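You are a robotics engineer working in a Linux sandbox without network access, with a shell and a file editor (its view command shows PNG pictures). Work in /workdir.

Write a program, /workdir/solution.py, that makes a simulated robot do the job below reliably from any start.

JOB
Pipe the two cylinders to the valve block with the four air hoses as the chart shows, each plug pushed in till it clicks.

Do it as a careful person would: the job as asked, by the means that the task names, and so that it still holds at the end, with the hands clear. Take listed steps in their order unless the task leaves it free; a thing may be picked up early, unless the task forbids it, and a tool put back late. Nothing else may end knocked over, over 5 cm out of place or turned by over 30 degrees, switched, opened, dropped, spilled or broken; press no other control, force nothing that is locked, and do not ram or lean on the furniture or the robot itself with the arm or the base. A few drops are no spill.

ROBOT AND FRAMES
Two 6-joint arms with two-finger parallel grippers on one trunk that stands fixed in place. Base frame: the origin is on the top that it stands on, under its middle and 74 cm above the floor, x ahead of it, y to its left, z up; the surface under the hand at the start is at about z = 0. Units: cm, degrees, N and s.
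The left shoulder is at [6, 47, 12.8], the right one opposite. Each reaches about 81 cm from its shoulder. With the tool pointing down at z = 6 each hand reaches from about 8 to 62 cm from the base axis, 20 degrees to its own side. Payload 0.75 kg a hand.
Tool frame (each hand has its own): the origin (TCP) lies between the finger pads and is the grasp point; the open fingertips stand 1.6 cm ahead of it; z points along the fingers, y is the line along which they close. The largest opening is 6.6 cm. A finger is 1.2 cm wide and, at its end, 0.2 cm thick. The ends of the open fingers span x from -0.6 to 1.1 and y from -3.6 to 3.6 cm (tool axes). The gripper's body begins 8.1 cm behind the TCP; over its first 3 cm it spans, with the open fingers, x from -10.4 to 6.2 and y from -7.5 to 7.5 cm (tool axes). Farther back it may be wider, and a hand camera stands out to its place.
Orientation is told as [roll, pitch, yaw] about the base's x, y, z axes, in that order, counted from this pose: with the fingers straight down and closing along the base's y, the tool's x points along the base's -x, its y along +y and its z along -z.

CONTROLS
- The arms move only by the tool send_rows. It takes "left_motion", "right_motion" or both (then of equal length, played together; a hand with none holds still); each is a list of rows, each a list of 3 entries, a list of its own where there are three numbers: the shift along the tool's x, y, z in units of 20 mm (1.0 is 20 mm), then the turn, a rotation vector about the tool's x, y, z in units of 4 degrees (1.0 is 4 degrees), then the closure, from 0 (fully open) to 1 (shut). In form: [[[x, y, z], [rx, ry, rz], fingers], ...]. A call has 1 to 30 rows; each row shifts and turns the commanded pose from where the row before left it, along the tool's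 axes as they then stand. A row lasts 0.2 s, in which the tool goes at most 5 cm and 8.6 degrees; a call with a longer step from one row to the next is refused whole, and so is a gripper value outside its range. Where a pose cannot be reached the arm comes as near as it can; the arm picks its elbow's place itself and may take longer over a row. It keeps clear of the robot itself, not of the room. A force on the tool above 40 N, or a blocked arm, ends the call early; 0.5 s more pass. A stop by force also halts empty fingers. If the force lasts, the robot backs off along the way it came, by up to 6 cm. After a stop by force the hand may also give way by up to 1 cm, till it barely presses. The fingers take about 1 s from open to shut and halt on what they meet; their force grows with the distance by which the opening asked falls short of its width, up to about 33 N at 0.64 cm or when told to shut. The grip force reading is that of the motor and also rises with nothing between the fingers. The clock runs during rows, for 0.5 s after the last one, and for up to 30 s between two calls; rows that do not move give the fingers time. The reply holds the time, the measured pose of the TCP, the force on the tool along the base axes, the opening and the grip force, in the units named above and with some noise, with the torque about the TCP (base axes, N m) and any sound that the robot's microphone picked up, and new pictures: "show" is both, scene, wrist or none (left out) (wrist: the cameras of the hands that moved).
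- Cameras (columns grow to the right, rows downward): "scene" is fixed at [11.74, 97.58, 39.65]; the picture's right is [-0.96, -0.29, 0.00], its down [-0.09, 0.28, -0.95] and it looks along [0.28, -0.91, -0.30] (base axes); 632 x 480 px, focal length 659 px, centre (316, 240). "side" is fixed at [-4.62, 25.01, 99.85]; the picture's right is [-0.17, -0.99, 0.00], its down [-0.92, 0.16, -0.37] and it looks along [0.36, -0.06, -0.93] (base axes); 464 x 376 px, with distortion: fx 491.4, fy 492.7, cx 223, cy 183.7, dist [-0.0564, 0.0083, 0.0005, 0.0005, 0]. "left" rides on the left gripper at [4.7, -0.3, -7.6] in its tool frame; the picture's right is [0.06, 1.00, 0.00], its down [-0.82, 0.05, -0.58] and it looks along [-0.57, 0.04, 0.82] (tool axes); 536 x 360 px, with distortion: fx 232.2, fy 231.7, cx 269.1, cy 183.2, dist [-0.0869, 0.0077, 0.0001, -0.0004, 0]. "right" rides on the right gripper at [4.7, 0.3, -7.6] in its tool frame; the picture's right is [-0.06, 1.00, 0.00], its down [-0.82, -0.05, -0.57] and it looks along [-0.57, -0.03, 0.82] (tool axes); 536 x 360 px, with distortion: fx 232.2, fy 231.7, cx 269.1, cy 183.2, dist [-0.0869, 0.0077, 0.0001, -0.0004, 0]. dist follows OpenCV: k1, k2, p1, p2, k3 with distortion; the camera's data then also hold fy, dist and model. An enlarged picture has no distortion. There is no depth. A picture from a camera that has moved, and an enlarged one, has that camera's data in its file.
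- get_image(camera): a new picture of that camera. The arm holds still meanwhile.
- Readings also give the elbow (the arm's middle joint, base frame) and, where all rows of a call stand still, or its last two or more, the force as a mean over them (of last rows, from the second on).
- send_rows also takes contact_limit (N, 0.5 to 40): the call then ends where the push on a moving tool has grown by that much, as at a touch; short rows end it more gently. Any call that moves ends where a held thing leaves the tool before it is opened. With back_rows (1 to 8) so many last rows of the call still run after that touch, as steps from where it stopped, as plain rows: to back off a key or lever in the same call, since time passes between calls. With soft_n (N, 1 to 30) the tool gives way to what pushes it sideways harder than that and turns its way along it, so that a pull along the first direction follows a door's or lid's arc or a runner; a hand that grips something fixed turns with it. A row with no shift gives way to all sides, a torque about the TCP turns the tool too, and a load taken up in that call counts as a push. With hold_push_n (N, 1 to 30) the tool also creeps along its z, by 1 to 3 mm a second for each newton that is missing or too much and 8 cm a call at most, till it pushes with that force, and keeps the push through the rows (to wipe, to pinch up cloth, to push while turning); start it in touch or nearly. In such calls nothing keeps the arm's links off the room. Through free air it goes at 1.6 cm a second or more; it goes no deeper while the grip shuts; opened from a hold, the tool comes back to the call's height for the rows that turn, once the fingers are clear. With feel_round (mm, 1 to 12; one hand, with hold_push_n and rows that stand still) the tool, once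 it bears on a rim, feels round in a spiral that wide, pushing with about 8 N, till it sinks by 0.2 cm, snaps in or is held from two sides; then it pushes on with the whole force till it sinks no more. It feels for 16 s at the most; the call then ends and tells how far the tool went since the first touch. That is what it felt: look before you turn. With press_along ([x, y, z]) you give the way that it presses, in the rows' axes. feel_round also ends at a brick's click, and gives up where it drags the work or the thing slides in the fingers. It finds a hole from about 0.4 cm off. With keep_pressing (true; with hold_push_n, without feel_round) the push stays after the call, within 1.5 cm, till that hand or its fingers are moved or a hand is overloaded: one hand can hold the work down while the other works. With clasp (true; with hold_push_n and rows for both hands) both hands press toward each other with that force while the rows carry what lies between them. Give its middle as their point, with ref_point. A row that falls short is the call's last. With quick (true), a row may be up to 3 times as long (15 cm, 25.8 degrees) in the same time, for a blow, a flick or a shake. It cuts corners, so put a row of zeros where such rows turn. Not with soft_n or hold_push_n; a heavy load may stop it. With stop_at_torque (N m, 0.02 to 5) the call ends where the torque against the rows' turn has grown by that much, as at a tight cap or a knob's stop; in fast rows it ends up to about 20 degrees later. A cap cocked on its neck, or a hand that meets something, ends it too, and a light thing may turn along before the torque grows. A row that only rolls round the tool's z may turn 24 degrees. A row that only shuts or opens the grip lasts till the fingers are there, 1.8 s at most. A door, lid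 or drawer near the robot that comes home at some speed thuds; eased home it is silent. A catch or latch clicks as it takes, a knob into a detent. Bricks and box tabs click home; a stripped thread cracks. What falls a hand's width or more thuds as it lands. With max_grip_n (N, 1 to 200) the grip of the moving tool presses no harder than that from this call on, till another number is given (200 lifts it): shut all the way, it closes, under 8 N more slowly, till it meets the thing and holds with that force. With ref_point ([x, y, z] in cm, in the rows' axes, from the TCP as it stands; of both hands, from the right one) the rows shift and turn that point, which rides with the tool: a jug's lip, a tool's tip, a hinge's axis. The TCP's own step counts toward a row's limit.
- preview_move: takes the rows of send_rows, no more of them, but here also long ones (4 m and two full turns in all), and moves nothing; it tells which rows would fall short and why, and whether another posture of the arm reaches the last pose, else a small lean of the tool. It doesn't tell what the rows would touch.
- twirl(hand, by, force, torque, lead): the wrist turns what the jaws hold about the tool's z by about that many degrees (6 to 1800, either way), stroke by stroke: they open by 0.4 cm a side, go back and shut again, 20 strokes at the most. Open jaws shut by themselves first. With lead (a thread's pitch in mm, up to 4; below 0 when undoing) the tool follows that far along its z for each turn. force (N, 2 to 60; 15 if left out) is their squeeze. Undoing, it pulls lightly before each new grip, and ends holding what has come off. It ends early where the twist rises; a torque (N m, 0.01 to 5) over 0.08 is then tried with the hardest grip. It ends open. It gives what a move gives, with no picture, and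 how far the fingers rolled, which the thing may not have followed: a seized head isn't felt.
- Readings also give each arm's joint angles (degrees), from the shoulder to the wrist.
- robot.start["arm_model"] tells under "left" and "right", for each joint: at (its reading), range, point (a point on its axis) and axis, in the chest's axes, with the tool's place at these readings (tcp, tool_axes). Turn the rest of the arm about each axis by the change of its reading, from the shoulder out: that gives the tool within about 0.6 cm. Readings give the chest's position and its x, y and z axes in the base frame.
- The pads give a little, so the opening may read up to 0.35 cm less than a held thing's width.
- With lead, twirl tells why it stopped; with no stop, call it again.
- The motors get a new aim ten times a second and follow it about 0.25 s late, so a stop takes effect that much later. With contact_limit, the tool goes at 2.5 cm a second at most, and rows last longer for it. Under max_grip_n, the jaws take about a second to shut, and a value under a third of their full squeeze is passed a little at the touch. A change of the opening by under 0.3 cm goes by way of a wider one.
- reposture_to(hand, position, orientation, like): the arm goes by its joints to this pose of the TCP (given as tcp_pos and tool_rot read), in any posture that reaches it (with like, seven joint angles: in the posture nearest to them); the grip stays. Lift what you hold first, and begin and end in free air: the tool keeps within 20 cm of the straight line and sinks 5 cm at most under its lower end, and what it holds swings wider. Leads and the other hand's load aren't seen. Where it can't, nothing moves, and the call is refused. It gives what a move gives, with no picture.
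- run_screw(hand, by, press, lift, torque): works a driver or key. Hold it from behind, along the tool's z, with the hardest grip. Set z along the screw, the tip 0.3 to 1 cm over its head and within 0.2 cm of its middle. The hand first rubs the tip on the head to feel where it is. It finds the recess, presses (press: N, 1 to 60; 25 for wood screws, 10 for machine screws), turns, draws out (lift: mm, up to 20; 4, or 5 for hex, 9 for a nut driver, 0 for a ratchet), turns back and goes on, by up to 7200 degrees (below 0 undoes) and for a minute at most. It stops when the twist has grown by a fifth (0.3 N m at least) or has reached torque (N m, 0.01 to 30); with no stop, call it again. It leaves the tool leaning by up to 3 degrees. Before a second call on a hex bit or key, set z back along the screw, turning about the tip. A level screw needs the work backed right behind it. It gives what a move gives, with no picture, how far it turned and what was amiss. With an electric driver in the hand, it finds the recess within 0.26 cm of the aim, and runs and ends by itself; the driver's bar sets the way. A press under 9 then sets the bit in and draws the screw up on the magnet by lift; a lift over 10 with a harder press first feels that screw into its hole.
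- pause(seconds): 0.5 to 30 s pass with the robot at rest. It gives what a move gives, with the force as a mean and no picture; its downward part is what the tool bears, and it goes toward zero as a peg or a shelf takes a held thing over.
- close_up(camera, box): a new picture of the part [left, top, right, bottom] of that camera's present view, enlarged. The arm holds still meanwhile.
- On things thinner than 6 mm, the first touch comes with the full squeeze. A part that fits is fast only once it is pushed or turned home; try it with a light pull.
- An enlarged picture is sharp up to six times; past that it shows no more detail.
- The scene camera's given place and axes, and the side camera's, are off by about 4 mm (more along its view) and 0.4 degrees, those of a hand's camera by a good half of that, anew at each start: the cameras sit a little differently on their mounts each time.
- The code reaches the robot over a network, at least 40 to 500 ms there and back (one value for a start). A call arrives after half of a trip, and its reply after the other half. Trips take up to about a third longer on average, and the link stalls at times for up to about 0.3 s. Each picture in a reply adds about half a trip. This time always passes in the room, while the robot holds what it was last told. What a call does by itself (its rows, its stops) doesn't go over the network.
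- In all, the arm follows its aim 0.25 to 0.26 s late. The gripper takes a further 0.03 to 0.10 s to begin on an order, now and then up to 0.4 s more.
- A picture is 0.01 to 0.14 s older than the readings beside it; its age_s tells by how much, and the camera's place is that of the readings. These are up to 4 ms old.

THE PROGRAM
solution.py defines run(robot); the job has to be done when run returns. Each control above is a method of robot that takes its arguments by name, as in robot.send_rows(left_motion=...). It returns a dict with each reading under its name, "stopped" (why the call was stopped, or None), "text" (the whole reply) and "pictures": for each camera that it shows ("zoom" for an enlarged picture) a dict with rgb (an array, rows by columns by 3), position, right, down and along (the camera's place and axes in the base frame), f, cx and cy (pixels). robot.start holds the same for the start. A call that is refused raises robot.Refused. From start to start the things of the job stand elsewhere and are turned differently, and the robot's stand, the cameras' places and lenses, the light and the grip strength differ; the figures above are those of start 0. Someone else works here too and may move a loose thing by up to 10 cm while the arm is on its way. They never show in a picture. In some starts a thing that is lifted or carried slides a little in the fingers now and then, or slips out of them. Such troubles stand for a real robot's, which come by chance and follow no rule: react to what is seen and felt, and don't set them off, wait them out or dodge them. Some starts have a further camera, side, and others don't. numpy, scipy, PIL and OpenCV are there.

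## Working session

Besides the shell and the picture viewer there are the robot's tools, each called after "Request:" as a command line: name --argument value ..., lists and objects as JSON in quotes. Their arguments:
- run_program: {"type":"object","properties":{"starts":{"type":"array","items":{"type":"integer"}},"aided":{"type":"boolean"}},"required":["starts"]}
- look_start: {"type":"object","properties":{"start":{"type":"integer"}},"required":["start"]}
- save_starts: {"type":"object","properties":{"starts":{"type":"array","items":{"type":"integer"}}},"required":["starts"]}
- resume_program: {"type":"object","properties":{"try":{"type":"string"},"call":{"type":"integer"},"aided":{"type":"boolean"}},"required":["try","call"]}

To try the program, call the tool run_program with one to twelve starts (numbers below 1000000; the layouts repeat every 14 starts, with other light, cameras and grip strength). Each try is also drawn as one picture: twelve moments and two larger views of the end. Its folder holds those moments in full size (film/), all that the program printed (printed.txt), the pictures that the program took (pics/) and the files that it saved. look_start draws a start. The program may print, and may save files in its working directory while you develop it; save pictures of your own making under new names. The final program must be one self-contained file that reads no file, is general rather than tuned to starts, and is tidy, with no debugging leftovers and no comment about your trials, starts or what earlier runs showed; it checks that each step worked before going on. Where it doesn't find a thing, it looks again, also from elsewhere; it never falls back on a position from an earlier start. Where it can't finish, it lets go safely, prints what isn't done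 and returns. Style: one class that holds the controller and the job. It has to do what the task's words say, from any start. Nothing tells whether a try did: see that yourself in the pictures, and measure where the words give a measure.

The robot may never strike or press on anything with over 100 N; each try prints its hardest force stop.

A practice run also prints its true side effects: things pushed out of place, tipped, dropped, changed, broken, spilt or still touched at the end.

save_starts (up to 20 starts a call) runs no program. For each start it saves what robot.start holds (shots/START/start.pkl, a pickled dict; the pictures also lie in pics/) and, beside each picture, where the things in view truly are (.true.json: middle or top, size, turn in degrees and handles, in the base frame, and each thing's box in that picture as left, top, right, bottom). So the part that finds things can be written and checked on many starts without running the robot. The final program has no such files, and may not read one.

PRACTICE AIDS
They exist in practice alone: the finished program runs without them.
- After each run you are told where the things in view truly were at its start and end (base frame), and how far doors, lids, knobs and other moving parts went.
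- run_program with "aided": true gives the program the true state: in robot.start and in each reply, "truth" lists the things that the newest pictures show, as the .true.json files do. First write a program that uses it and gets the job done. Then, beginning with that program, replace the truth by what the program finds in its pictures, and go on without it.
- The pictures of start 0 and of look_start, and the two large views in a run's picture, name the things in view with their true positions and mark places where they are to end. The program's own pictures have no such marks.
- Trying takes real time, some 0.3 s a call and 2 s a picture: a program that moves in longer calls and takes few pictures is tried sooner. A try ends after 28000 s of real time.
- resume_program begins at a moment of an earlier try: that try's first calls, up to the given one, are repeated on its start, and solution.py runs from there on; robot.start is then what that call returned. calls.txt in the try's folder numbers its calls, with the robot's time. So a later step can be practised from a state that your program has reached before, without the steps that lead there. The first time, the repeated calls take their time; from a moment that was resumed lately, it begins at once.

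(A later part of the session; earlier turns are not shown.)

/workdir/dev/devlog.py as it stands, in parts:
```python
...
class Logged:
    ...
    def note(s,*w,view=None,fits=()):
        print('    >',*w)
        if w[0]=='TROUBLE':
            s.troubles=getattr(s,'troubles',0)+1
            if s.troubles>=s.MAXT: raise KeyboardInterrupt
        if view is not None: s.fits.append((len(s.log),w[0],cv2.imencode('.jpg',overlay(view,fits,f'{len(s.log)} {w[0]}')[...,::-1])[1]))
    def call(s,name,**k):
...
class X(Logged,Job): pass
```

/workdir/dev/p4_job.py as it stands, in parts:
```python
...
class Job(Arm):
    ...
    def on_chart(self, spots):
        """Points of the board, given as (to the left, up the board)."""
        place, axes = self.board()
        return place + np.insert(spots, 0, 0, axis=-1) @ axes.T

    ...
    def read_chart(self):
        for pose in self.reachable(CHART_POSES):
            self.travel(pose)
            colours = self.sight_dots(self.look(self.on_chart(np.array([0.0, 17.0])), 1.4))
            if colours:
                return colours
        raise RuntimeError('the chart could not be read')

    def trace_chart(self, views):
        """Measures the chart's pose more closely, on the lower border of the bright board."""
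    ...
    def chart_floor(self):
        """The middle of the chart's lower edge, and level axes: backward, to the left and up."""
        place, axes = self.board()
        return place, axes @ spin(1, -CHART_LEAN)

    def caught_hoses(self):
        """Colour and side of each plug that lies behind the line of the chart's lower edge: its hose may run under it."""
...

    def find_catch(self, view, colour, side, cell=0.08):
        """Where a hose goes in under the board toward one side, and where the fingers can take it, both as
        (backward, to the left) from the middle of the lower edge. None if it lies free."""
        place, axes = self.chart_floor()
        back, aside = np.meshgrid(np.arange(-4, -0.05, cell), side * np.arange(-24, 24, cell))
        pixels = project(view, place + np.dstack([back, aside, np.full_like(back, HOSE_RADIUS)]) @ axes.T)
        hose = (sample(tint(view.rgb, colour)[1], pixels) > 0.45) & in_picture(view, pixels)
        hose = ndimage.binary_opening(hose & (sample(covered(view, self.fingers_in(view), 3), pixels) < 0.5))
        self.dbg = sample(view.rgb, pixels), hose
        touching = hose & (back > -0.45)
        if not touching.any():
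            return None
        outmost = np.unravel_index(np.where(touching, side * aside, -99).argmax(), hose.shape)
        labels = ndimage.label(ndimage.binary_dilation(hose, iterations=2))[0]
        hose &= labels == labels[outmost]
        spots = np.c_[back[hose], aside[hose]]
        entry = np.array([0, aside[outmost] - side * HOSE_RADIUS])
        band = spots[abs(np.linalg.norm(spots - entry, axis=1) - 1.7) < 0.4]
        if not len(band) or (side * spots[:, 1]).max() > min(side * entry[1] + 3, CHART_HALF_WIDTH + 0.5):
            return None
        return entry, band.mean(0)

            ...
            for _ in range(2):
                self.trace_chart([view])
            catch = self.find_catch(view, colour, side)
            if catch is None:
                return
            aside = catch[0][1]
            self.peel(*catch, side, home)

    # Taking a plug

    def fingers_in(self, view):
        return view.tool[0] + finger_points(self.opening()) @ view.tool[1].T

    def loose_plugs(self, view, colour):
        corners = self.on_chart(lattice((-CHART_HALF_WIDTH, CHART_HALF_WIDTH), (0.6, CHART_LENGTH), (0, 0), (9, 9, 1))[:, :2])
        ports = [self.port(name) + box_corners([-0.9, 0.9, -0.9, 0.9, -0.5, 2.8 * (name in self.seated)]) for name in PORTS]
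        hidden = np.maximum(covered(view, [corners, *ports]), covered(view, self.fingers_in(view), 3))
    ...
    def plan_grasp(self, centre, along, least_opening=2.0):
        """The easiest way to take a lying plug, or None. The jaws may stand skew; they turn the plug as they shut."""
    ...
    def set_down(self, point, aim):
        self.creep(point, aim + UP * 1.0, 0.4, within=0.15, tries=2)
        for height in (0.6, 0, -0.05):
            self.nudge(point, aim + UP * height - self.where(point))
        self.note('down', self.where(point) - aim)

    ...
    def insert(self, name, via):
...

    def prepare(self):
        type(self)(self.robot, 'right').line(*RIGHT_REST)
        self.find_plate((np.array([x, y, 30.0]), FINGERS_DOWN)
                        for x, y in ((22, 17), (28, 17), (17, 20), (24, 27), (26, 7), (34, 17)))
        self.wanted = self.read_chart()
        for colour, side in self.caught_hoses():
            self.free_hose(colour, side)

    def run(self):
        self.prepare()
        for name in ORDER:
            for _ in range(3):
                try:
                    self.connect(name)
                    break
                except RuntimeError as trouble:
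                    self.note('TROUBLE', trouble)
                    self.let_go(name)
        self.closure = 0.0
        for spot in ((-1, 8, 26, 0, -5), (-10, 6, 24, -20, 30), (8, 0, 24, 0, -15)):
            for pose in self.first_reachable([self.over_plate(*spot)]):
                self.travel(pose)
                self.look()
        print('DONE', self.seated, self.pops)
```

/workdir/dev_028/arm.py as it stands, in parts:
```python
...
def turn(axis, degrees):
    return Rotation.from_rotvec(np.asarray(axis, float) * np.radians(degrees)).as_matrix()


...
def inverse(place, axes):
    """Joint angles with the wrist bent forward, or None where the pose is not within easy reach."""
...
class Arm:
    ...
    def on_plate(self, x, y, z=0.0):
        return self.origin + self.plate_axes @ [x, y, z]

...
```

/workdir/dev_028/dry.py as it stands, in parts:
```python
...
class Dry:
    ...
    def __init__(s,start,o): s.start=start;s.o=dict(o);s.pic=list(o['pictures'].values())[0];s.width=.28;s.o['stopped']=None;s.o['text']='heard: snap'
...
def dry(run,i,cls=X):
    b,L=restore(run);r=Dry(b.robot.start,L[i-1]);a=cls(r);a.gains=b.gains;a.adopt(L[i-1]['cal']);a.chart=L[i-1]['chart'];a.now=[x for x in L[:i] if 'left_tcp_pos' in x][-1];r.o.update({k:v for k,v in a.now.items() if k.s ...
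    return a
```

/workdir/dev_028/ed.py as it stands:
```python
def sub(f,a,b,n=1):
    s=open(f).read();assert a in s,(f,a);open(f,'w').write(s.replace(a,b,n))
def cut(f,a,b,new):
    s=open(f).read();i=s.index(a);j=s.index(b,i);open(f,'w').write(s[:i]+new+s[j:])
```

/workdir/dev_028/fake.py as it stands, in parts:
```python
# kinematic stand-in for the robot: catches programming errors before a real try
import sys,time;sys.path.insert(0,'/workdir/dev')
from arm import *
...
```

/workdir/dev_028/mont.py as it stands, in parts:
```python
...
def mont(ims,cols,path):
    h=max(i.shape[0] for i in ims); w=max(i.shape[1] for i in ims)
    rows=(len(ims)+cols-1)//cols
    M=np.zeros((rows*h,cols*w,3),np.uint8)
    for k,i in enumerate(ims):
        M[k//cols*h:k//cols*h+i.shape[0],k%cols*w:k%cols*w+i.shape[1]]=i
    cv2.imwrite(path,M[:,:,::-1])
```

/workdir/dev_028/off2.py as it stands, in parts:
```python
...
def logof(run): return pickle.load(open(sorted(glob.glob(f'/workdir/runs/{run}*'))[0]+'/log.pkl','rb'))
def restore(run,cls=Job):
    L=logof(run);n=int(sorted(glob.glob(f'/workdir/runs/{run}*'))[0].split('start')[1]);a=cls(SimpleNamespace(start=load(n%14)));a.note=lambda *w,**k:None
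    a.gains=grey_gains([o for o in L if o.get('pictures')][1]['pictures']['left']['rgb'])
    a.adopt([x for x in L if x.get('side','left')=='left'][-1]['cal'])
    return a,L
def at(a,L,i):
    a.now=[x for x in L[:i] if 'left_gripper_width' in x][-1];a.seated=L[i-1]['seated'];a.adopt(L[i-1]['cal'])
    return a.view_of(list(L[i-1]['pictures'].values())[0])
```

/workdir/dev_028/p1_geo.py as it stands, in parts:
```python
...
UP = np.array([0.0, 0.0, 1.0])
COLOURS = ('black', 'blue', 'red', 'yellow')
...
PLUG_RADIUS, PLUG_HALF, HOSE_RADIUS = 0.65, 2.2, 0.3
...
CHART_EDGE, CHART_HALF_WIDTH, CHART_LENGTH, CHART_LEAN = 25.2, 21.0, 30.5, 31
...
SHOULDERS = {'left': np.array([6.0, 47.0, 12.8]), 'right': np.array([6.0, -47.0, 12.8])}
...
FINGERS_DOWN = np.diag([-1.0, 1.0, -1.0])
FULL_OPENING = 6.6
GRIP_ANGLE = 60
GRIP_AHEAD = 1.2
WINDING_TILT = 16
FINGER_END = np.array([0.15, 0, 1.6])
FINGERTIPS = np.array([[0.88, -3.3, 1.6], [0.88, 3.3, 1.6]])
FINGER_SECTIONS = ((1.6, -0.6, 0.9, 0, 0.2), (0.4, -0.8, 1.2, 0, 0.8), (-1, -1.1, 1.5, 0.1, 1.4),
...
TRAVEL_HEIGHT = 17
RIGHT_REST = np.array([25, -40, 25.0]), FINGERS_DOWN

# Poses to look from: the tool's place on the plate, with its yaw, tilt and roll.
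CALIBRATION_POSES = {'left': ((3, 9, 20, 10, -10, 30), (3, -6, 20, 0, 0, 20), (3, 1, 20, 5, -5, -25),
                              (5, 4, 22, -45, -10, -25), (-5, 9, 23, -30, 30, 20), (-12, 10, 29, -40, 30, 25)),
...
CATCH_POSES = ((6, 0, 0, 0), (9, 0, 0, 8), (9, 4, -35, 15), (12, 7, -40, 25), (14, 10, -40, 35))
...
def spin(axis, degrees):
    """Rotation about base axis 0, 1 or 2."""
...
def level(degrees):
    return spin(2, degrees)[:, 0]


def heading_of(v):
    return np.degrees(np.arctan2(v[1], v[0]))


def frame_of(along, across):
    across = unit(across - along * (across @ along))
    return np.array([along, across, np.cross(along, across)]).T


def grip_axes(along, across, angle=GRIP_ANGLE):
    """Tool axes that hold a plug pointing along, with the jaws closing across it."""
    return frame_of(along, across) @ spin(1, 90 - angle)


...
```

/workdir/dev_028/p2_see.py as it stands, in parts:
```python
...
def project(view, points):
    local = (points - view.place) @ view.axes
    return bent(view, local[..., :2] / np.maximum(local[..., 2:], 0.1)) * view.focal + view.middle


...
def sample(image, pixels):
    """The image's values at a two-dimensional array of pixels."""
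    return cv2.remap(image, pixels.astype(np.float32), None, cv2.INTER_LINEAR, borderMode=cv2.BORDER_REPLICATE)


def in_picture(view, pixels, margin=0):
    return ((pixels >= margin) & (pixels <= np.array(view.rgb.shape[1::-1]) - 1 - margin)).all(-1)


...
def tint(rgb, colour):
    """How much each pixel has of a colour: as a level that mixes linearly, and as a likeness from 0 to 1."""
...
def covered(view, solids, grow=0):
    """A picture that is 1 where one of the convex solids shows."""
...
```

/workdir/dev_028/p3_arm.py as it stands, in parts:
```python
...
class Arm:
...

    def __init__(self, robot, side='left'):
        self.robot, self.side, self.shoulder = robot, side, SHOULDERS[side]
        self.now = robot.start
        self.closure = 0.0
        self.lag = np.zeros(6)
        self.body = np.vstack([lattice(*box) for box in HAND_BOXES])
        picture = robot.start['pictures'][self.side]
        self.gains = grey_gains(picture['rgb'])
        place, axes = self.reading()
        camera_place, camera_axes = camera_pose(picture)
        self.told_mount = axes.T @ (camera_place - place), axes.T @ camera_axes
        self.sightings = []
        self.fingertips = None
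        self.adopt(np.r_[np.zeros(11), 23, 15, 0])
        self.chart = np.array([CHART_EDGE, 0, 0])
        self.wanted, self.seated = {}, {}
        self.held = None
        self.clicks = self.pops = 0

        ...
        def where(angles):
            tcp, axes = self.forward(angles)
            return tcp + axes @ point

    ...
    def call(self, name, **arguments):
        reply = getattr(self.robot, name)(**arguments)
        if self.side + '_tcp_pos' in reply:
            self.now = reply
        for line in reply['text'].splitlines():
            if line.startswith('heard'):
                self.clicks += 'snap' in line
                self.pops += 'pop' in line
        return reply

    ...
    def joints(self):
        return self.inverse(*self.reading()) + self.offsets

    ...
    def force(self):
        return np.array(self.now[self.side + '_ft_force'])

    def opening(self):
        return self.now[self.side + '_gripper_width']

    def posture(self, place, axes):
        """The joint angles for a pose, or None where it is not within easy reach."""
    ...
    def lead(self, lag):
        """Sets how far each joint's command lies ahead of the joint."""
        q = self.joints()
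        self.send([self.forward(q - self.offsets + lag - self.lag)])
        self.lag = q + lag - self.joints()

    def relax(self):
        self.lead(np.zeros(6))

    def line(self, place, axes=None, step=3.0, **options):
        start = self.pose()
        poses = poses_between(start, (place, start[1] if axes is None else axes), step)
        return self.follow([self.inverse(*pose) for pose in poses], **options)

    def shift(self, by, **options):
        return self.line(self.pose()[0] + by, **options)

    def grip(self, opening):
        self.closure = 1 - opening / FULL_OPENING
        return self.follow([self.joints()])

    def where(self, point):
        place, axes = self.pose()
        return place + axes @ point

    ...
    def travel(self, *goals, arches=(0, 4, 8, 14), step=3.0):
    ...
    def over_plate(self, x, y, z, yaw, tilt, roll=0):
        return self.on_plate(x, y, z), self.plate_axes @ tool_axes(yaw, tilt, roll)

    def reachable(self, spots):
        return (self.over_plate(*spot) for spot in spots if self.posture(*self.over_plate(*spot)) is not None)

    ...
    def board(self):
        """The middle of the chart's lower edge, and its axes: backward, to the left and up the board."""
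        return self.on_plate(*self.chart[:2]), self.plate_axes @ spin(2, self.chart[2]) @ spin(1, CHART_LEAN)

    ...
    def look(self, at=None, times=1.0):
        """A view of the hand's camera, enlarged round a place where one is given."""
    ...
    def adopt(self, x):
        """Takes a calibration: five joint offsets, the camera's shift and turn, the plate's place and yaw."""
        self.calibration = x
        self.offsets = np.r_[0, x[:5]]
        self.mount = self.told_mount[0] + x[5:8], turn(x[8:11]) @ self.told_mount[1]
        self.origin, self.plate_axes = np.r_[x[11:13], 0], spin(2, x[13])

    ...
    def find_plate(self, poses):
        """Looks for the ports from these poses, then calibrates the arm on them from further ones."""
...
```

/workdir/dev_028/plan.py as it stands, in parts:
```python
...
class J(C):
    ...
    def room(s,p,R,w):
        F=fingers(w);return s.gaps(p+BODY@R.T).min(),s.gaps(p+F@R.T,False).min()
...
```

```bash
cd /workdir/dev; cp -r /workdir/dev /workdir/dev_033; cat ed.py; cat off2.py dry.py; cat > /tmp/e.py <<'E'
import sys; sys.path.insert(0,'/workdir/dev')
from ed import *
sub('p1_geo.py',"WINDING_TILT = 16\nFINGER_END = np.array([0.15, 0, 1.6])\n","")
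sub('p1_geo.py',"RIGHT_REST = np.array([25, -40, 25.0]), FINGERS_DOWN\n","PULL_ANGLE = 27\n")
sub('p1_geo.py',"CALIBRATION_POSES = ","PLATE_SPOTS = ((22, 17), (28, 17), (17, 20), (24, 27), (26, 7), (34, 17))\nRIGHT_PLATE_POSES = ((0, -13, 27, 10, 5, 15), (3, -10, 24, 10, 0, 35), (-2, -10, 28, 20, 0, 25))\nCALIBRATION_POSES = ")
sub('p3_arm.py',"""    def __init__(self, robot, side='left'):
        self.robot, self.side, self.shoulder = robot, side, SHOULDERS[side]
""","""    def __init__(self, robot, side='left', other=None):
        self.robot, self.side, self.shoulder = robot, side, SHOULDERS[side]
        self.sign = np.sign(self.shoulder[1])
        self.other = other or type(self)(robot, 'right', self)
""")
sub('p3_arm.py',"""            self.now = reply
""","""            before = self.other.joints()
            self.now = self.other.now = reply
            self.other.lag = self.other.lag + before - self.other.joints()
""")
cut('p4_job.py',"    def find_catch(","    # Taking a plug",'''    # Freeing a hose that is caught under the board

    def find_catch(self, view, colour, cell=0.08):
        """Where a hose goes in under the board, and places to take it as (cost, spot, way). None if it lies free."""
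        place, axes = self.chart_floor()
        back, aside = np.meshgrid(np.arange(-14, -0.05, cell), np.arange(-38, 38, cell))
        floor = place + np.dstack([back, aside, np.full_like(back, HOSE_RADIUS)]) @ axes.T
        pixels = project(view, floor)
        shown = in_picture(view, pixels) & (sample(covered(view, self.fingers_in(view), 3), pixels) < 0.5)
        inks = {ink: ndimage.binary_opening(shown & (sample(tint(view.rgb, ink)[1], pixels) > 0.45)) for ink in COLOURS}
        mask = inks.pop(colour)
        self.dbg = sample(view.rgb, pixels), mask, inks
        touching = mask & (back > -0.45) & (abs(aside) < CHART_HALF_WIDTH - 0.2)
        if not touching.any():
            return None
        labels = ndimage.label(ndimage.binary_dilation(mask, iterations=7))[0]
        hose, others = floor[mask & np.isin(labels, labels[touching])], floor[np.any(list(inks.values()), 0)]

        def around(points, spot, radius):
            return points[np.linalg.norm(points - spot, axis=1) < radius]

        one_sided, entry = max(((np.linalg.norm(around(hose, end, 2).mean(0) - end), end)
                                for end in floor[touching][[0, -1]]), key=lambda end: end[0])
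        self.note('catch', round(one_sided, 2), (entry - place) @ axes)
        if one_sided < 0.6:
            return None
        holds = []
        for reach in np.arange(5, 14.1, 0.5):
            for point in hose[abs(np.linalg.norm(hose - entry, axis=1) - reach) < 0.1][:1]:
                piece = around(hose, point, 1.3)
                spot = piece.mean(0)
                _, spreads, ways = np.linalg.svd(piece - spot, full_matrices=False)
                crowd = len(around(others, spot, 1.3)) * cell ** 2
                if spreads[0] > 3 * spreads[1]:
                    holds.append((5 * crowd - 0.1 * reach, spot, ways[0] * np.sign(ways[0] @ (spot - entry))))
        return entry, sorted(holds, key=lambda hold: hold[0])

    def look_for_catch(self, colour):
        """Looks along this arm's half of the board, then again from over the place where the hose goes in."""
        aside = 10
        for _ in range(2):
            self.closure = 0.0
            poses = list(self.reachable((self.chart[0] - back, self.sign * (aside - 4 + out), 21, self.sign * yaw, tilt)
                                        for back, out, yaw, tilt in CATCH_POSES))
            self.travel(*poses[:1])
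            view = self.look()
            for _ in range(2):
                self.trace_chart([view])
            catch = self.find_catch(view, colour)
            if catch is None or abs(self.sign * (catch[0] - self.origin)[1] - aside) < 5:
                break
            aside = self.sign * (catch[0] - self.origin)[1]
        return catch

    def take_hose(self, holds):
        for _, spot, way in holds:
            grasp = self.plan_grasp(spot + UP * 0.3, way, 1.6)
            if grasp is None or grasp.skew:
                continue
            self.note('hold', (spot - self.origin) @ self.plate_axes, way, grasp.cost)
            self.closure = 1 - grasp.opening / FULL_OPENING
            self.travel((grasp.place + UP * 7, grasp.axes))
            self.line(grasp.place + UP * 2.2, grasp.axes, step=1.0)
            self.set_down(UP * GRIP_AHEAD, spot + UP * 0.1)
            self.look(spot, 2.5)
            self.grip(0)
            self.shift(UP * 1.5)
            self.look(spot, 2.5)
            if 0.15 < self.opening() < 0.75:
                return spot
            self.grip(2)
            self.shift(UP * 6)
            break
        raise RuntimeError('the hose could not be taken')

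    def towing(self, spot, height, heading):
        """A pose that holds the hose over a spot, with its loose end toward heading."""
        for angle in (GRIP_ANGLE, 75, 90, 105, 120):
            axes = grip_axes(level(heading), np.cross(level(heading), UP), angle)
            place = np.r_[spot[:2], height] - axes[:, 2] * GRIP_AHEAD
            if self.posture(place, axes) is not None:
                return place, axes
        raise RuntimeError('the hose cannot be drawn out within reach')

    def pinch_poses(self):
        """Poses above this arm's side edge of the board, beside it and round it."""
        backward, _, upward = self.board()[1].T
        axes = spin(2, self.sign * 7) @ frame_of(-upward, backward * self.sign)
        around = self.on_chart(np.array([self.sign * (CHART_HALF_WIDTH - 3.5), 10.5]))
        beside = around - axes[:, 2] * 9.5
        return (beside + [-4, 0, 9], axes), (beside, axes), (around, axes)

    def hold_chart(self, poses):
        """Pinches the board's edge, and leans down and outward on it."""
        self.closure = 0.0
        self.travel(poses[0])
        for pose in poses[1:]:
            self.line(*pose, step=1.5)
        self.grip(0)
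        if self.opening() < 0.12:
            raise RuntimeError('the chart could not be held')
        self.lead(self.lag + [-3.5 * self.sign, 3, 0, 0, 0, 0])

    def leave_chart(self, poses):
        """Sets the chart back where it was taken and lets go of it."""
        self.relax()
        self.line(*poses[2], step=1.0)
        self.grip(FULL_OPENING)
        self.line(*poses[1], step=1.5)
        self.travel(poses[0])
        self.rest()

    def haul(self, heading, far):
        """Pulls the held hose until it gives, rocking it where it sticks. Tells whether it came free."""
        way, start = level(heading), self.where(UP * GRIP_AHEAD)
        strained = slack = 0
        for step in range(45):
            pull, gone = -self.force() @ way, (self.where(UP * GRIP_AHEAD) - start) @ way
            strained, slack = max(strained, pull), (slack + 1) * (pull < 8)
            self.note('haul', round(gone, 1), round(pull, 1), self.opening(), self.other.opening())
            if self.opening() < 0.12 or gone > far or strained > 10 and slack > 2:
                break
            rock = np.cross(UP, way) * (-1) ** step * 1.2 * (pull > 14)
            self.line(*self.towing(start + way * (gone + np.clip((21 - pull) / 4, -0.5, 2)) + rock, start[2], heading), step=1.0)
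            self.shot()
        self.relax()
        return slack > 0 and self.opening() > 0.12

    def draw_out(self, entry, holds):
        """A caught hose sticks fast along its length, but slides sideways when it is pulled back on itself.
        So this hand draws it off the board's corner while the other holds the chart, then lays it down in front."""
        place, axes = self.chart_floor()
        ahead, corner = heading_of(axes[:, 0]), place + axes[:, 1] * self.sign * CHART_HALF_WIDTH
        outward, inward = ahead + self.sign * (90 + PULL_ANGLE), ahead - self.sign * 95
        spot = self.take_hose(holds)
        reach, left = np.linalg.norm(spot - entry), np.linalg.norm(corner - entry)
        swing = (heading_of(spot - entry) - outward + 180) % 360 - 180
        self.travel(*(self.towing(entry + level(outward + swing * share) * reach * 0.7, reach * height, outward + swing * share)
                      for share, height in ((0.75, 0.35), (0.4, 0.35), (0, 0.25))), arches=(0,))
        self.shot()
        self.other.chart = self.chart
        poses = self.other.pinch_poses()
        try:
            self.other.hold_chart(poses)
            self.shot()
            if self.haul(outward, reach * 0.3 + left + 18):
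                tail = min(reach + left + 4, 32)
                clear = corner + axes @ [-11, self.sign * 7, 0]
                self.travel(self.towing(clear, tail, ahead + 180 - self.sign * 25), arches=(0,))
                self.shot()
                lay = [(clear - axes[:, 1] * self.sign * tail * 0.6, tail * 0.5, inward - self.sign * 35),
                       (spot - axes[:, 0] * 2, 1.2, inward)]
            else:
                lay = [(self.where(UP * GRIP_AHEAD) - level(outward) * 5, 1.2, outward)]
        finally:
            self.other.leave_chart(poses)
        self.travel(*(self.towing(*step) for step in lay), arches=(0,))
        self.grip(2)
        self.shift(UP * 8)

    def free_hose(self, colour):
        if not self.sightings:
            self.other.rest()
            self.find_plate(self.reachable(RIGHT_PLATE_POSES))
        for _ in range(4):
            catch = self.look_for_catch(colour)
            if catch is None:
                return
            self.draw_out(*catch)

    def rest(self):
        self.travel((np.array([25, 40 * self.sign, 25]), FINGERS_DOWN))

    def shot(self):
        pass

''')
cut('p4_job.py',"    def prepare(self):","    def run(self):",'''    def prepare(self):
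        self.other.line(np.array([25, -40, 25.0]), FINGERS_DOWN)
        self.find_plate((np.array([x, y, 30.0]), FINGERS_DOWN) for x, y in PLATE_SPOTS)
        self.wanted = self.read_chart()
        caught = self.caught_hoses()
        self.other.adopt(np.r_[np.zeros(11), self.calibration[11:]])
        self.other.chart = self.chart
        for colour, side in caught:
            (self if side == self.sign else self.other).free_hose(colour)
            if side != self.sign:
                self.other.rest()

''')
E
python3 /tmp/e.py; cat > exp1.py <<'E'
from devlog import *
class E(X):
    MAXT=1
    def shot(s):
        r=s.call('get_image',camera='scene');print('      ',[(t['centre']) for t in r.get('truth') or [] if t['name'] in(s.col+' hose plug','air line chart')],[t['yaw'] for t in r.get('truth') or [] if t['name']=='air line chart'],s.now['right_tcp_pos'],s.now['right_ft_force'],s.now['left_ft_force'],s.now['right_gripper_width'])
    def free_hose(s,c):
        s.col=c;X.free_hose(s,c)
    def run(s):
        s.prepare();s.closure=0.;s.travel(s.over_plate(13,10,29,0,0));s.look()
E
cat > t_catch.py <<'E'
from off2 import *
import re
ims=[]
for run in sys.argv[1:]:
    a,L=restore(run)
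    idx=[i+1 for i,o in enumerate(L) if o['call']=='get_image' and 'left' in o['pictures'] and o['tag'].startswith(('run','look_for'))]
    for i in idx:
        v=at(a,L,i);a.chart=L[i-1]['chart']
        if i==idx[-1] and run.startswith('033'): a.chart={'0':[20.4,0.8,11],'11':[21.4,0.5,8],'10':[23.6,-.7,10],'4':[21.2,0,12]}[run.split('start')[1]];a.chart=np.array(a.chart,float)
        for _ in range(4): a.trace_chart([v])
        c=a.find_catch(v,'red');rgb,m,inks=a.dbg;im=np.clip(rgb,0,255).astype(np.uint8);o=im.copy();o[m]=(255,0,255);o[np.any(list(inks.values()),0)]=(0,255,0)
        if c: print([(round(h[0],2),((h[1]-a.origin)@a.plate_axes)[:2].round(1),round(heading_of(h[2]))) for h in c[1][:3]])
        ims.append(np.hstack([im,o]).transpose(1,0,2))
mont(ims,2,'/workdir/v/a.png')
E
python3 t_catch.py 033_start0 033_start11 033_start10 033_start4 | grep -v traced
```

```text
def sub(f,a,b,n=1):
    s=open(f).read();assert a in s,(f,a);open(f,'w').write(s.replace(a,b,n))
def cut(f,a,b,new):
    s=open(f).read();i=s.index(a);j=s.index(b,i);open(f,'w').write(s[:i]+new+s[j:])
from devlog import *
import glob
from lib import mont,load
def logof(run): return pickle.load(open(sorted(glob.glob(f'/workdir/runs/{run}*'))[0]+'/log.pkl','rb'))
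def restore(run,cls=Job):
    L=logof(run);n=int(sorted(glob.glob(f'/workdir/runs/{run}*'))[0].split('start')[1]);a=cls(SimpleNamespace(start=load(n%14)));a.note=lambda *w,**k:None
    a.gains=grey_gains([o for o in L if o.get('pictures')][1]['pictures']['left']['rgb'])
    a.adopt([x for x in L if x.get('side','left')=='left'][-1]['cal'])
    return a,L
def at(a,L,i):
    a.now=[x for x in L[:i] if 'left_gripper_width' in x][-1];a.seated=L[i-1]['seated'];a.adopt(L[i-1]['cal'])
    return a.view_of(list(L[i-1]['pictures'].values())[0])
# kinematic stand-in built on a logged moment
from off2 import *
class Dry:
    class Refused(Exception): pass
    def __init__(s,start,o): s.start=start;s.o=dict(o);s.pic=list(o['pictures'].values())[0];s.width=.28;s.o['stopped']=None;s.o['text']='heard: snap'
    def send_rows(s,**k):
        o=s.o=dict(s.o);o['pictures']={}
        for h in('left','right'):
            p=np.array(o[h+'_tcp_pos']);R=Rotation.from_euler('xyz',o[h+'_tool_rot'],degrees=True).as_matrix()@FINGERS_DOWN
            for d,r,g in k.get(h+'_motion',[]):
                m=3 if k.get('quick') else 1
                assert np.linalg.norm(d)<=2.5*m and np.linalg.norm(r)<=2.15*m,(d,r)
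                p=p+R@d*2;R=R@turn(r,4);o['time']=round(o['time']+.2,1);o[h+'_gripper_width']=s.width if g==1 else round(6.6*(1-g),2)
            o[h+'_tcp_pos']=p.tolist();o[h+'_tool_rot']=Rotation.from_matrix(R@FINGERS_DOWN).as_euler('xyz',degrees=True).tolist()
        return o
    def get_image(s,camera): return dict(s.o,pictures={camera:s.pic})
    def close_up(s,camera,box): return dict(s.o,pictures={'zoom':s.pic})
def dry(run,i,cls=X):
    b,L=restore(run);r=Dry(b.robot.start,L[i-1]);a=cls(r);a.gains=b.gains;a.adopt(L[i-1]['cal']);a.chart=L[i-1]['chart'];a.now=[x for x in L[:i] if 'left_tcp_pos' in x][-1];r.o.update({k:v for k,v in a.now.items() if k.startswith(('left_','right_','time'))});r.o['truth']=[]
    return a
[(-0.91, array([23.6, -6.5]), -89), (-0.61, array([23.6, -6.2]), -90), (-0.28, array([23.6, -5.1]), -93)]
[(0.49, array([11.1, 29.2]), 162), (1.27, array([10.3, 29.4]), 168), (2.1, array([11.6, 29. ]), 155)]
[(-1.4, array([22.7, -4.6]), -93), (-1.35, array([22.8, -4.1]), -93), (-1.3, array([22.8, -3.6]), -92)]
[(0.73, array([16.2, 30.9]), 103), (0.9, array([16.1, 31.4]), 105), (1.07, array([16.3, 30.4]), 102)]
[(-1.4, array([22.7, -6.8]), -89), (-1.35, array([22.7, -6.3]), -90), (-1.3, array([22.7, -5.8]), -92)]
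[(1.54, array([14.3, 23.7]), 163), (2.95, array([16.9, 22. ]), 137), (3.92, array([16.4, 22.4]), 141)]
[(-1.4, array([22.6, -5.5]), -92), (-1.35, array([22.6, -5. ]), -94), (-1.3, array([22.6, -4.4]), -94)]
[(-1.4, array([ 9.9, 25.8]), 161), (-1.35, array([10.4, 25.6]), 158), (-0.76, array([11.1, 25.3]), 153)]
```

View /workdir/v/a.png

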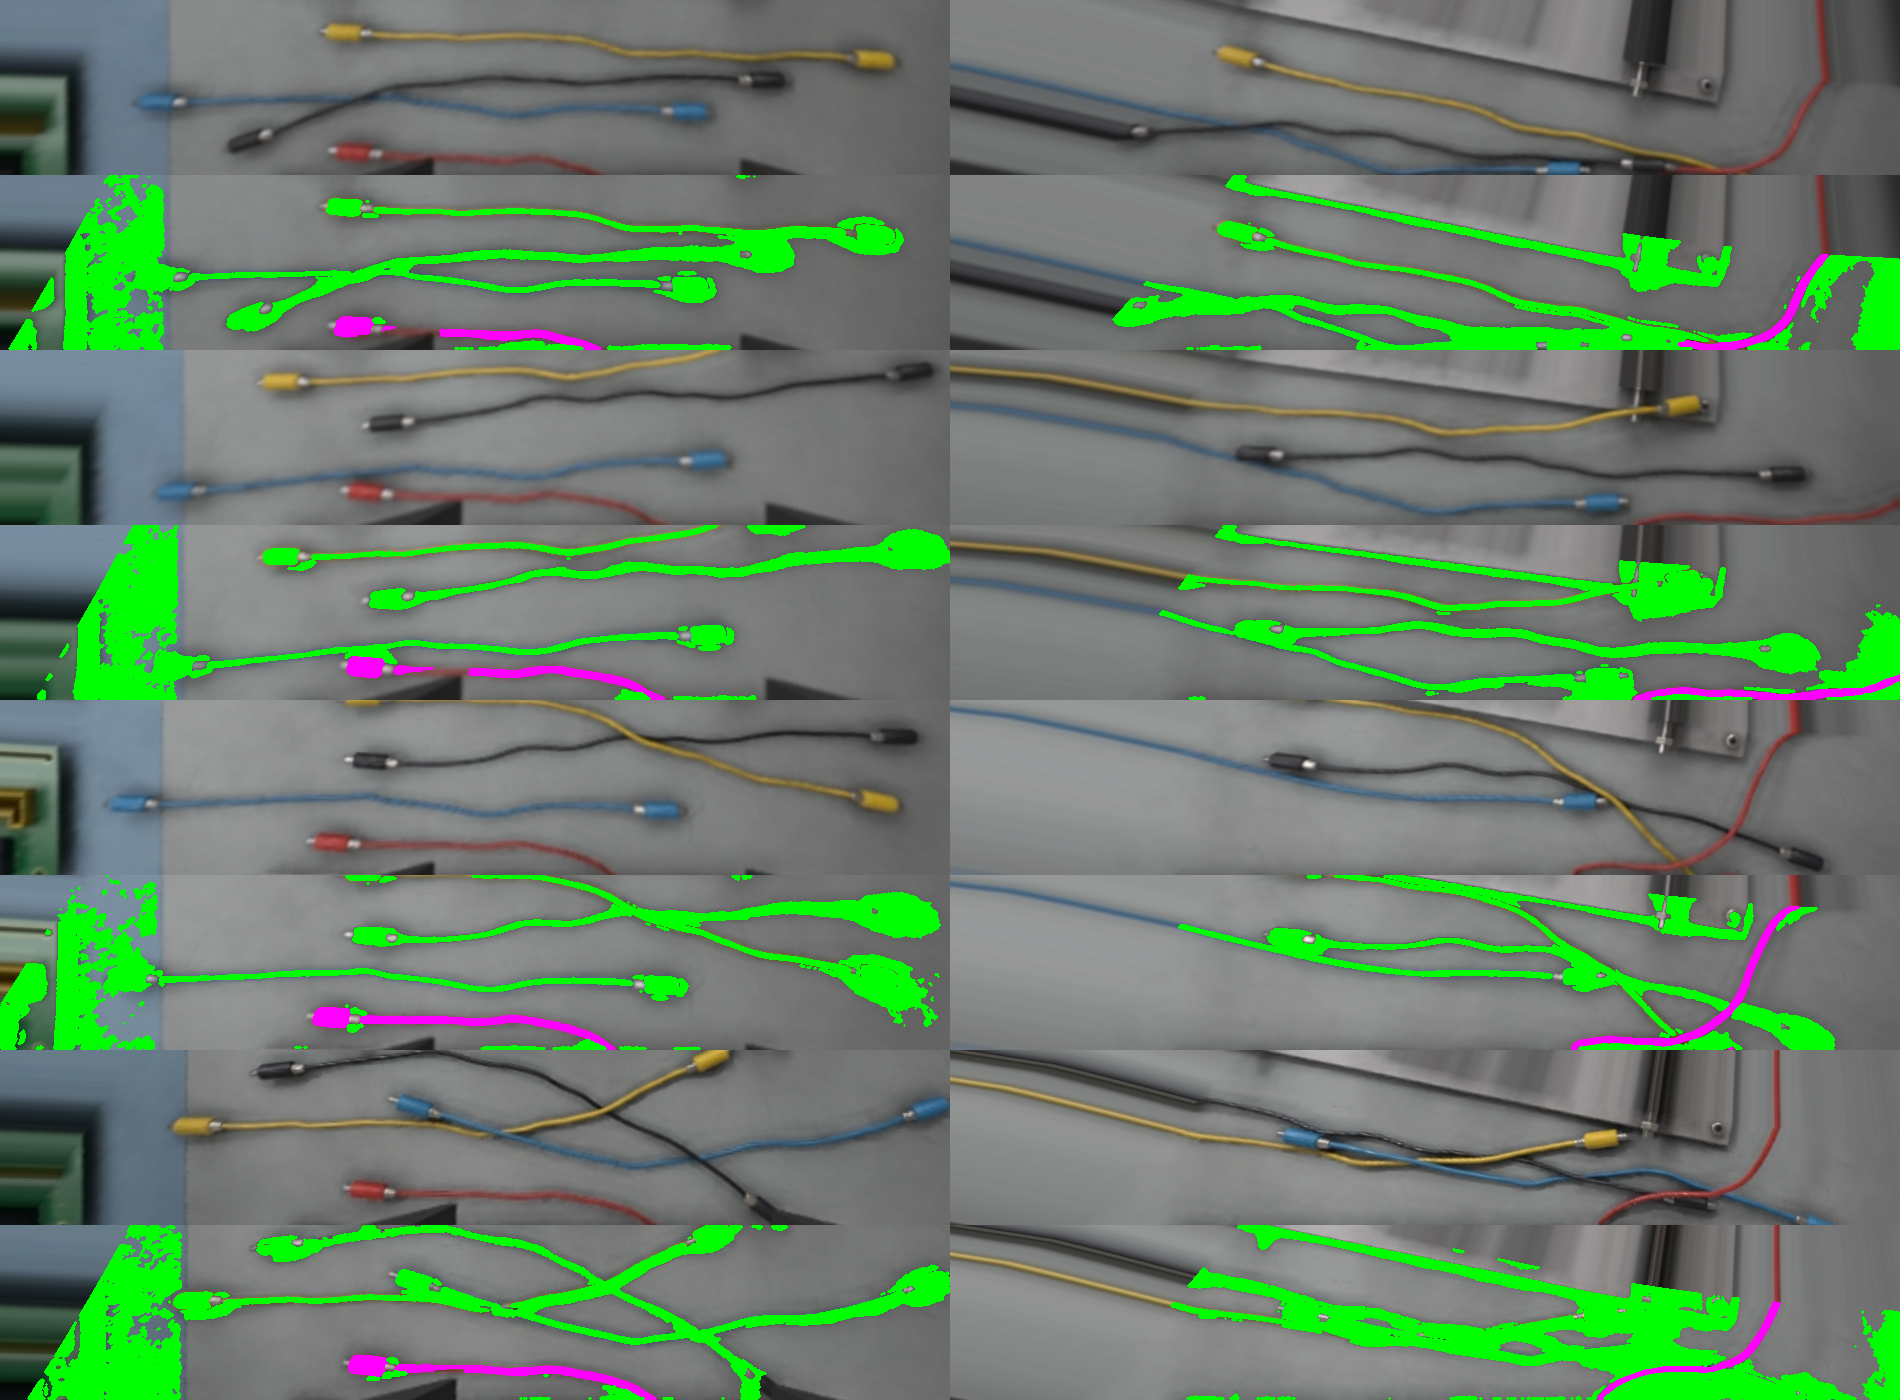

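```bash
cd /workdir/dev; cat > /tmp/d.py <<'E'
import sys; sys.path.insert(0,'/workdir/dev')
from dry import *
import traceback
for run,side,ye in (('033_start0',1,5.4),('033_start10',1,7.2),('031_start5',-1,-18.6)):
    print('==',run)
    L=logof(run);i=[k+1 for k,o in enumerate(L) if o['tag'].startswith('caught') and o['call']=='get_image'][-1]
    a=dry(run,i);a.other.now=a.now;a.chart=np.array([25.2,0,0]);a.log.clear()
    a.other.adopt(np.r_[np.zeros(11),a.calibration[11:]]);a.other.chart=a.chart
    p=a if side>0 else a.other
    if side<0: a.rest()
    entry=a.on_plate(25.2,ye,.3)
    holds=[(0,a.on_plate(23,ye-side*r,.3),level(-side*92)) for r in np.arange(14,4.9,-.5)]
    print([tuple(s) for s in CATCH_POSES if p.posture(*p.over_plate(25.2-s[0],side*(6+s[1]),21,side*s[2],s[3])) is not None])
    p.force=lambda: np.zeros(3)
    try: p.draw_out(entry,holds)
    except RuntimeError: traceback.print_exc()
E
python3 /tmp/d.py 2>&1 | grep -v "haul\|set_down\|creep" | cut -c1-150
```

```text
Traceback (most recent call last):
  File "/tmp/d.py", line 15, in <module>
    try: p.draw_out(entry,holds)
         ~~~~~~~~~~^^^^^^^^^^^^^
  File "/workdir/dev/p4_job.py", line 221, in draw_out
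    spot = self.take_hose(holds)
  File "/workdir/dev/p4_job.py", line 160, in take_hose
    raise RuntimeError('the hose could not be taken')
RuntimeError: the hose could not be taken
Traceback (most recent call last):
  File "/tmp/d.py", line 15, in <module>
    try: p.draw_out(entry,holds)
         ~~~~~~~~~~^^^^^^^^^^^^^
  File "/workdir/dev/p4_job.py", line 221, in draw_out
    spot = self.take_hose(holds)
  File "/workdir/dev/p4_job.py", line 160, in take_hose
    raise RuntimeError('the hose could not be taken')
RuntimeError: the hose could not be taken
Traceback (most recent call last):
  File "/tmp/d.py", line 15, in <module>
    try: p.draw_out(entry,holds)
         ~~~~~~~~~~^^^^^^^^^^^^^
  File "/workdir/dev/p4_job.py", line 221, in draw_out
    spot = self.take_hose(holds)
  File "/workdir/dev/p4_job.py", line 160, in take_hose
    raise RuntimeError('the hose could not be taken')
RuntimeError: the hose could not be taken
== 033_start0
[(6, 0, 0, 0), (9, 0, 0, 8), (9, 4, -35, 15), (12, 7, -40, 25), (14, 10, -40, 35)]
== 033_start10
[(6, 0, 0, 0), (9, 0, 0, 8), (9, 4, -35, 15), (12, 7, -40, 25), (14, 10, -40, 35)]
== 031_start5
1 rest 37.7 [ 1.66 26.02 25.02] F [0.7, 0.8, -2.9] w 6.6   ['heard: snap']
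[(12, 7, -40, 25), (14, 10, -40, 35)]
```

```bash
cd /workdir/dev; cat > /tmp/d2.py <<'E'
import sys; sys.path.insert(0,'/workdir/dev')
from dry import *
run='033_start0'
L=logof(run);i=[k+1 for k,o in enumerate(L) if o['tag'].startswith('caught') and o['call']=='get_image'][-1]
a=dry(run,i);a.chart=np.array([25.2,0,0])
for way in (level(-92),level(88)):
  for x in (23,23.7):
    c=a.on_plate(x,-8,.6);print(a.plan_grasp(c,way,1.6))
    for angle in (60,75,90):
      for lean in (0,8,-8,16,-16):
        axes = turn(way, lean) @ grip_axes(way, np.cross(way, UP), angle);place=c-axes[:,2]*1.2
        if x==23: print(angle,lean,np.array(a.room(place,axes,1.6)),a.posture(place,axes) is not None,a.inverse(place,axes).round())
E
python3 /tmp/d2.py | cut -c1-130; grep -n "grasp" ../runs/033_start*/trace.txt
```

```text
namespace(cost=1.9680000000000002, place=array([46.86,  8.57,  1.63]), axes=array([[ 0.08, -0.98,  0.21],
       [-0.86, -0.17, -0.47],
       [ 0.5 , -0.14, -0.86]]), opening=2.08, skew=12, angle=60)
60 0 [-0.93  0.92] True [ 35.  39.  78.  33.  51. 104.]
60 8 [0.46 1.  ] True [ 36.  35.  85.  32.  41. 101.]
60 -8 [-2.27  0.46] True [ 33.  43.  70.  34.  61. 108.]
60 16 [1.88 1.03] True [38. 33. 91. 32. 30. 97.]
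60 -16 [-3.53 -0.14] True [ 32.  48.  61.  36.  72. 112.]
75 0 [-0.09  1.04] True [ 39.  43.  66.  13.  63. 122.]
75 8 [1.47 1.06] True [ 41.  39.  74.   8.  52. 124.]
75 -8 [-1.61  0.77] True [ 37.  49.  55.  17.  74. 122.]
75 16 [3.04 1.1 ] True [ 43.  35.  82.   2.  41. 128.]
75 -16 [-3.06  0.15] True [ 36.  56.  42.  21.  87. 124.]
90 0 [0.47 1.11] True [ 44.  51.  48.  -0.  80. 132.]
90 8 [2.13 1.14] True [ 46.  46.  60.  -6.  69. 135.]
90 -8 [-1.16  0.98] True [ 42.  60.  31.   5.  94. 130.]
90 16 [3.79 1.19] True [ 48.  42.  69. -13.  59. 142.]
90 -16 [-2.73  0.38] False [ 40.  71.  12.  10. 110. 130.]
namespace(cost=3.7799617757673767, place=array([47.57,  8.49,  1.68]), axes=array([[ 0.1 , -0.98,  0.2 ],
       [-0.9 , -0.17, -0.39],
       [ 0.42, -0.14, -0.9 ]]), opening=2.08, skew=12, angle=65)
namespace(cost=3.718, place=array([46.75,  7.3 ,  1.68]), axes=array([[ 0.31,  0.9 ,  0.29],
       [ 0.85, -0.4 ,  0.33],
       [ 0.42,  0.14, -0.9 ]]), opening=2.48, skew=-22, angle=65)
60 0 [-0.35  1.02] False [ 51.  73.  12. -22. 117. -47.]
60 8 [-1.69  0.73] False [ 49.  73.  12. -17. 121. -51.]
60 -8 [1.04 1.03] False [ 52.  73.  12. -26. 113. -44.]
60 16 [-2.95  0.23] False [ 47.  74.  12. -13. 126. -53.]
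60 -16 [2.46 1.06] False [ 54.  73.  12. -31. 108. -40.]
75 0 [0.31 1.08] False [ 47.  71.  12. -11. 108. -47.]
75 8 [-1.21  0.96] False [ 46.  71.  12.  -6. 113. -49.]
75 -8 [1.87 1.1 ] True [ 49.  58.  36. -16.  91. -41.]
75 16 [-2.66  0.42] False [ 44.  72.  12.  -1. 118. -50.]
75 -16 [3.44 1.14] True [ 52.  52.  50. -22.  80. -34.]
90 0 [0.46 1.09] True [ 44.  51.  48.  -0.  80. -48.]
90 8 [-1.17  0.97] True [ 42.  60.  31.   5.  94. -50.]
90 -8 [2.12 1.13] True [ 46.  46.  60.  -6.  69. -45.]
90 16 [-2.74  0.35] False [ 40.  71.  12.  10. 110. -50.]
90 -16 [3.78 1.18] True [ 48.  42.  69. -13.  59. -38.]
namespace(cost=4.764025845319097, place=array([47.45,  7.32,  1.68]), axes=array([[ 0.31,  0.9 ,  0.29],
       [ 0.85, -0.4 ,  0.33],
       [ 0.42,  0.14, -0.9 ]]), opening=2.48, skew=-22, angle=65)
../runs/033_start0/trace.txt:41:    > grasp 2.0 12 60
../runs/033_start10/trace.txt:41:    > grasp 2.0 12 60
../runs/033_start11/trace.txt:54:    > grasp 1.9 0 65
../runs/033_start4/trace.txt:41:    > grasp 2.0 12 60
```

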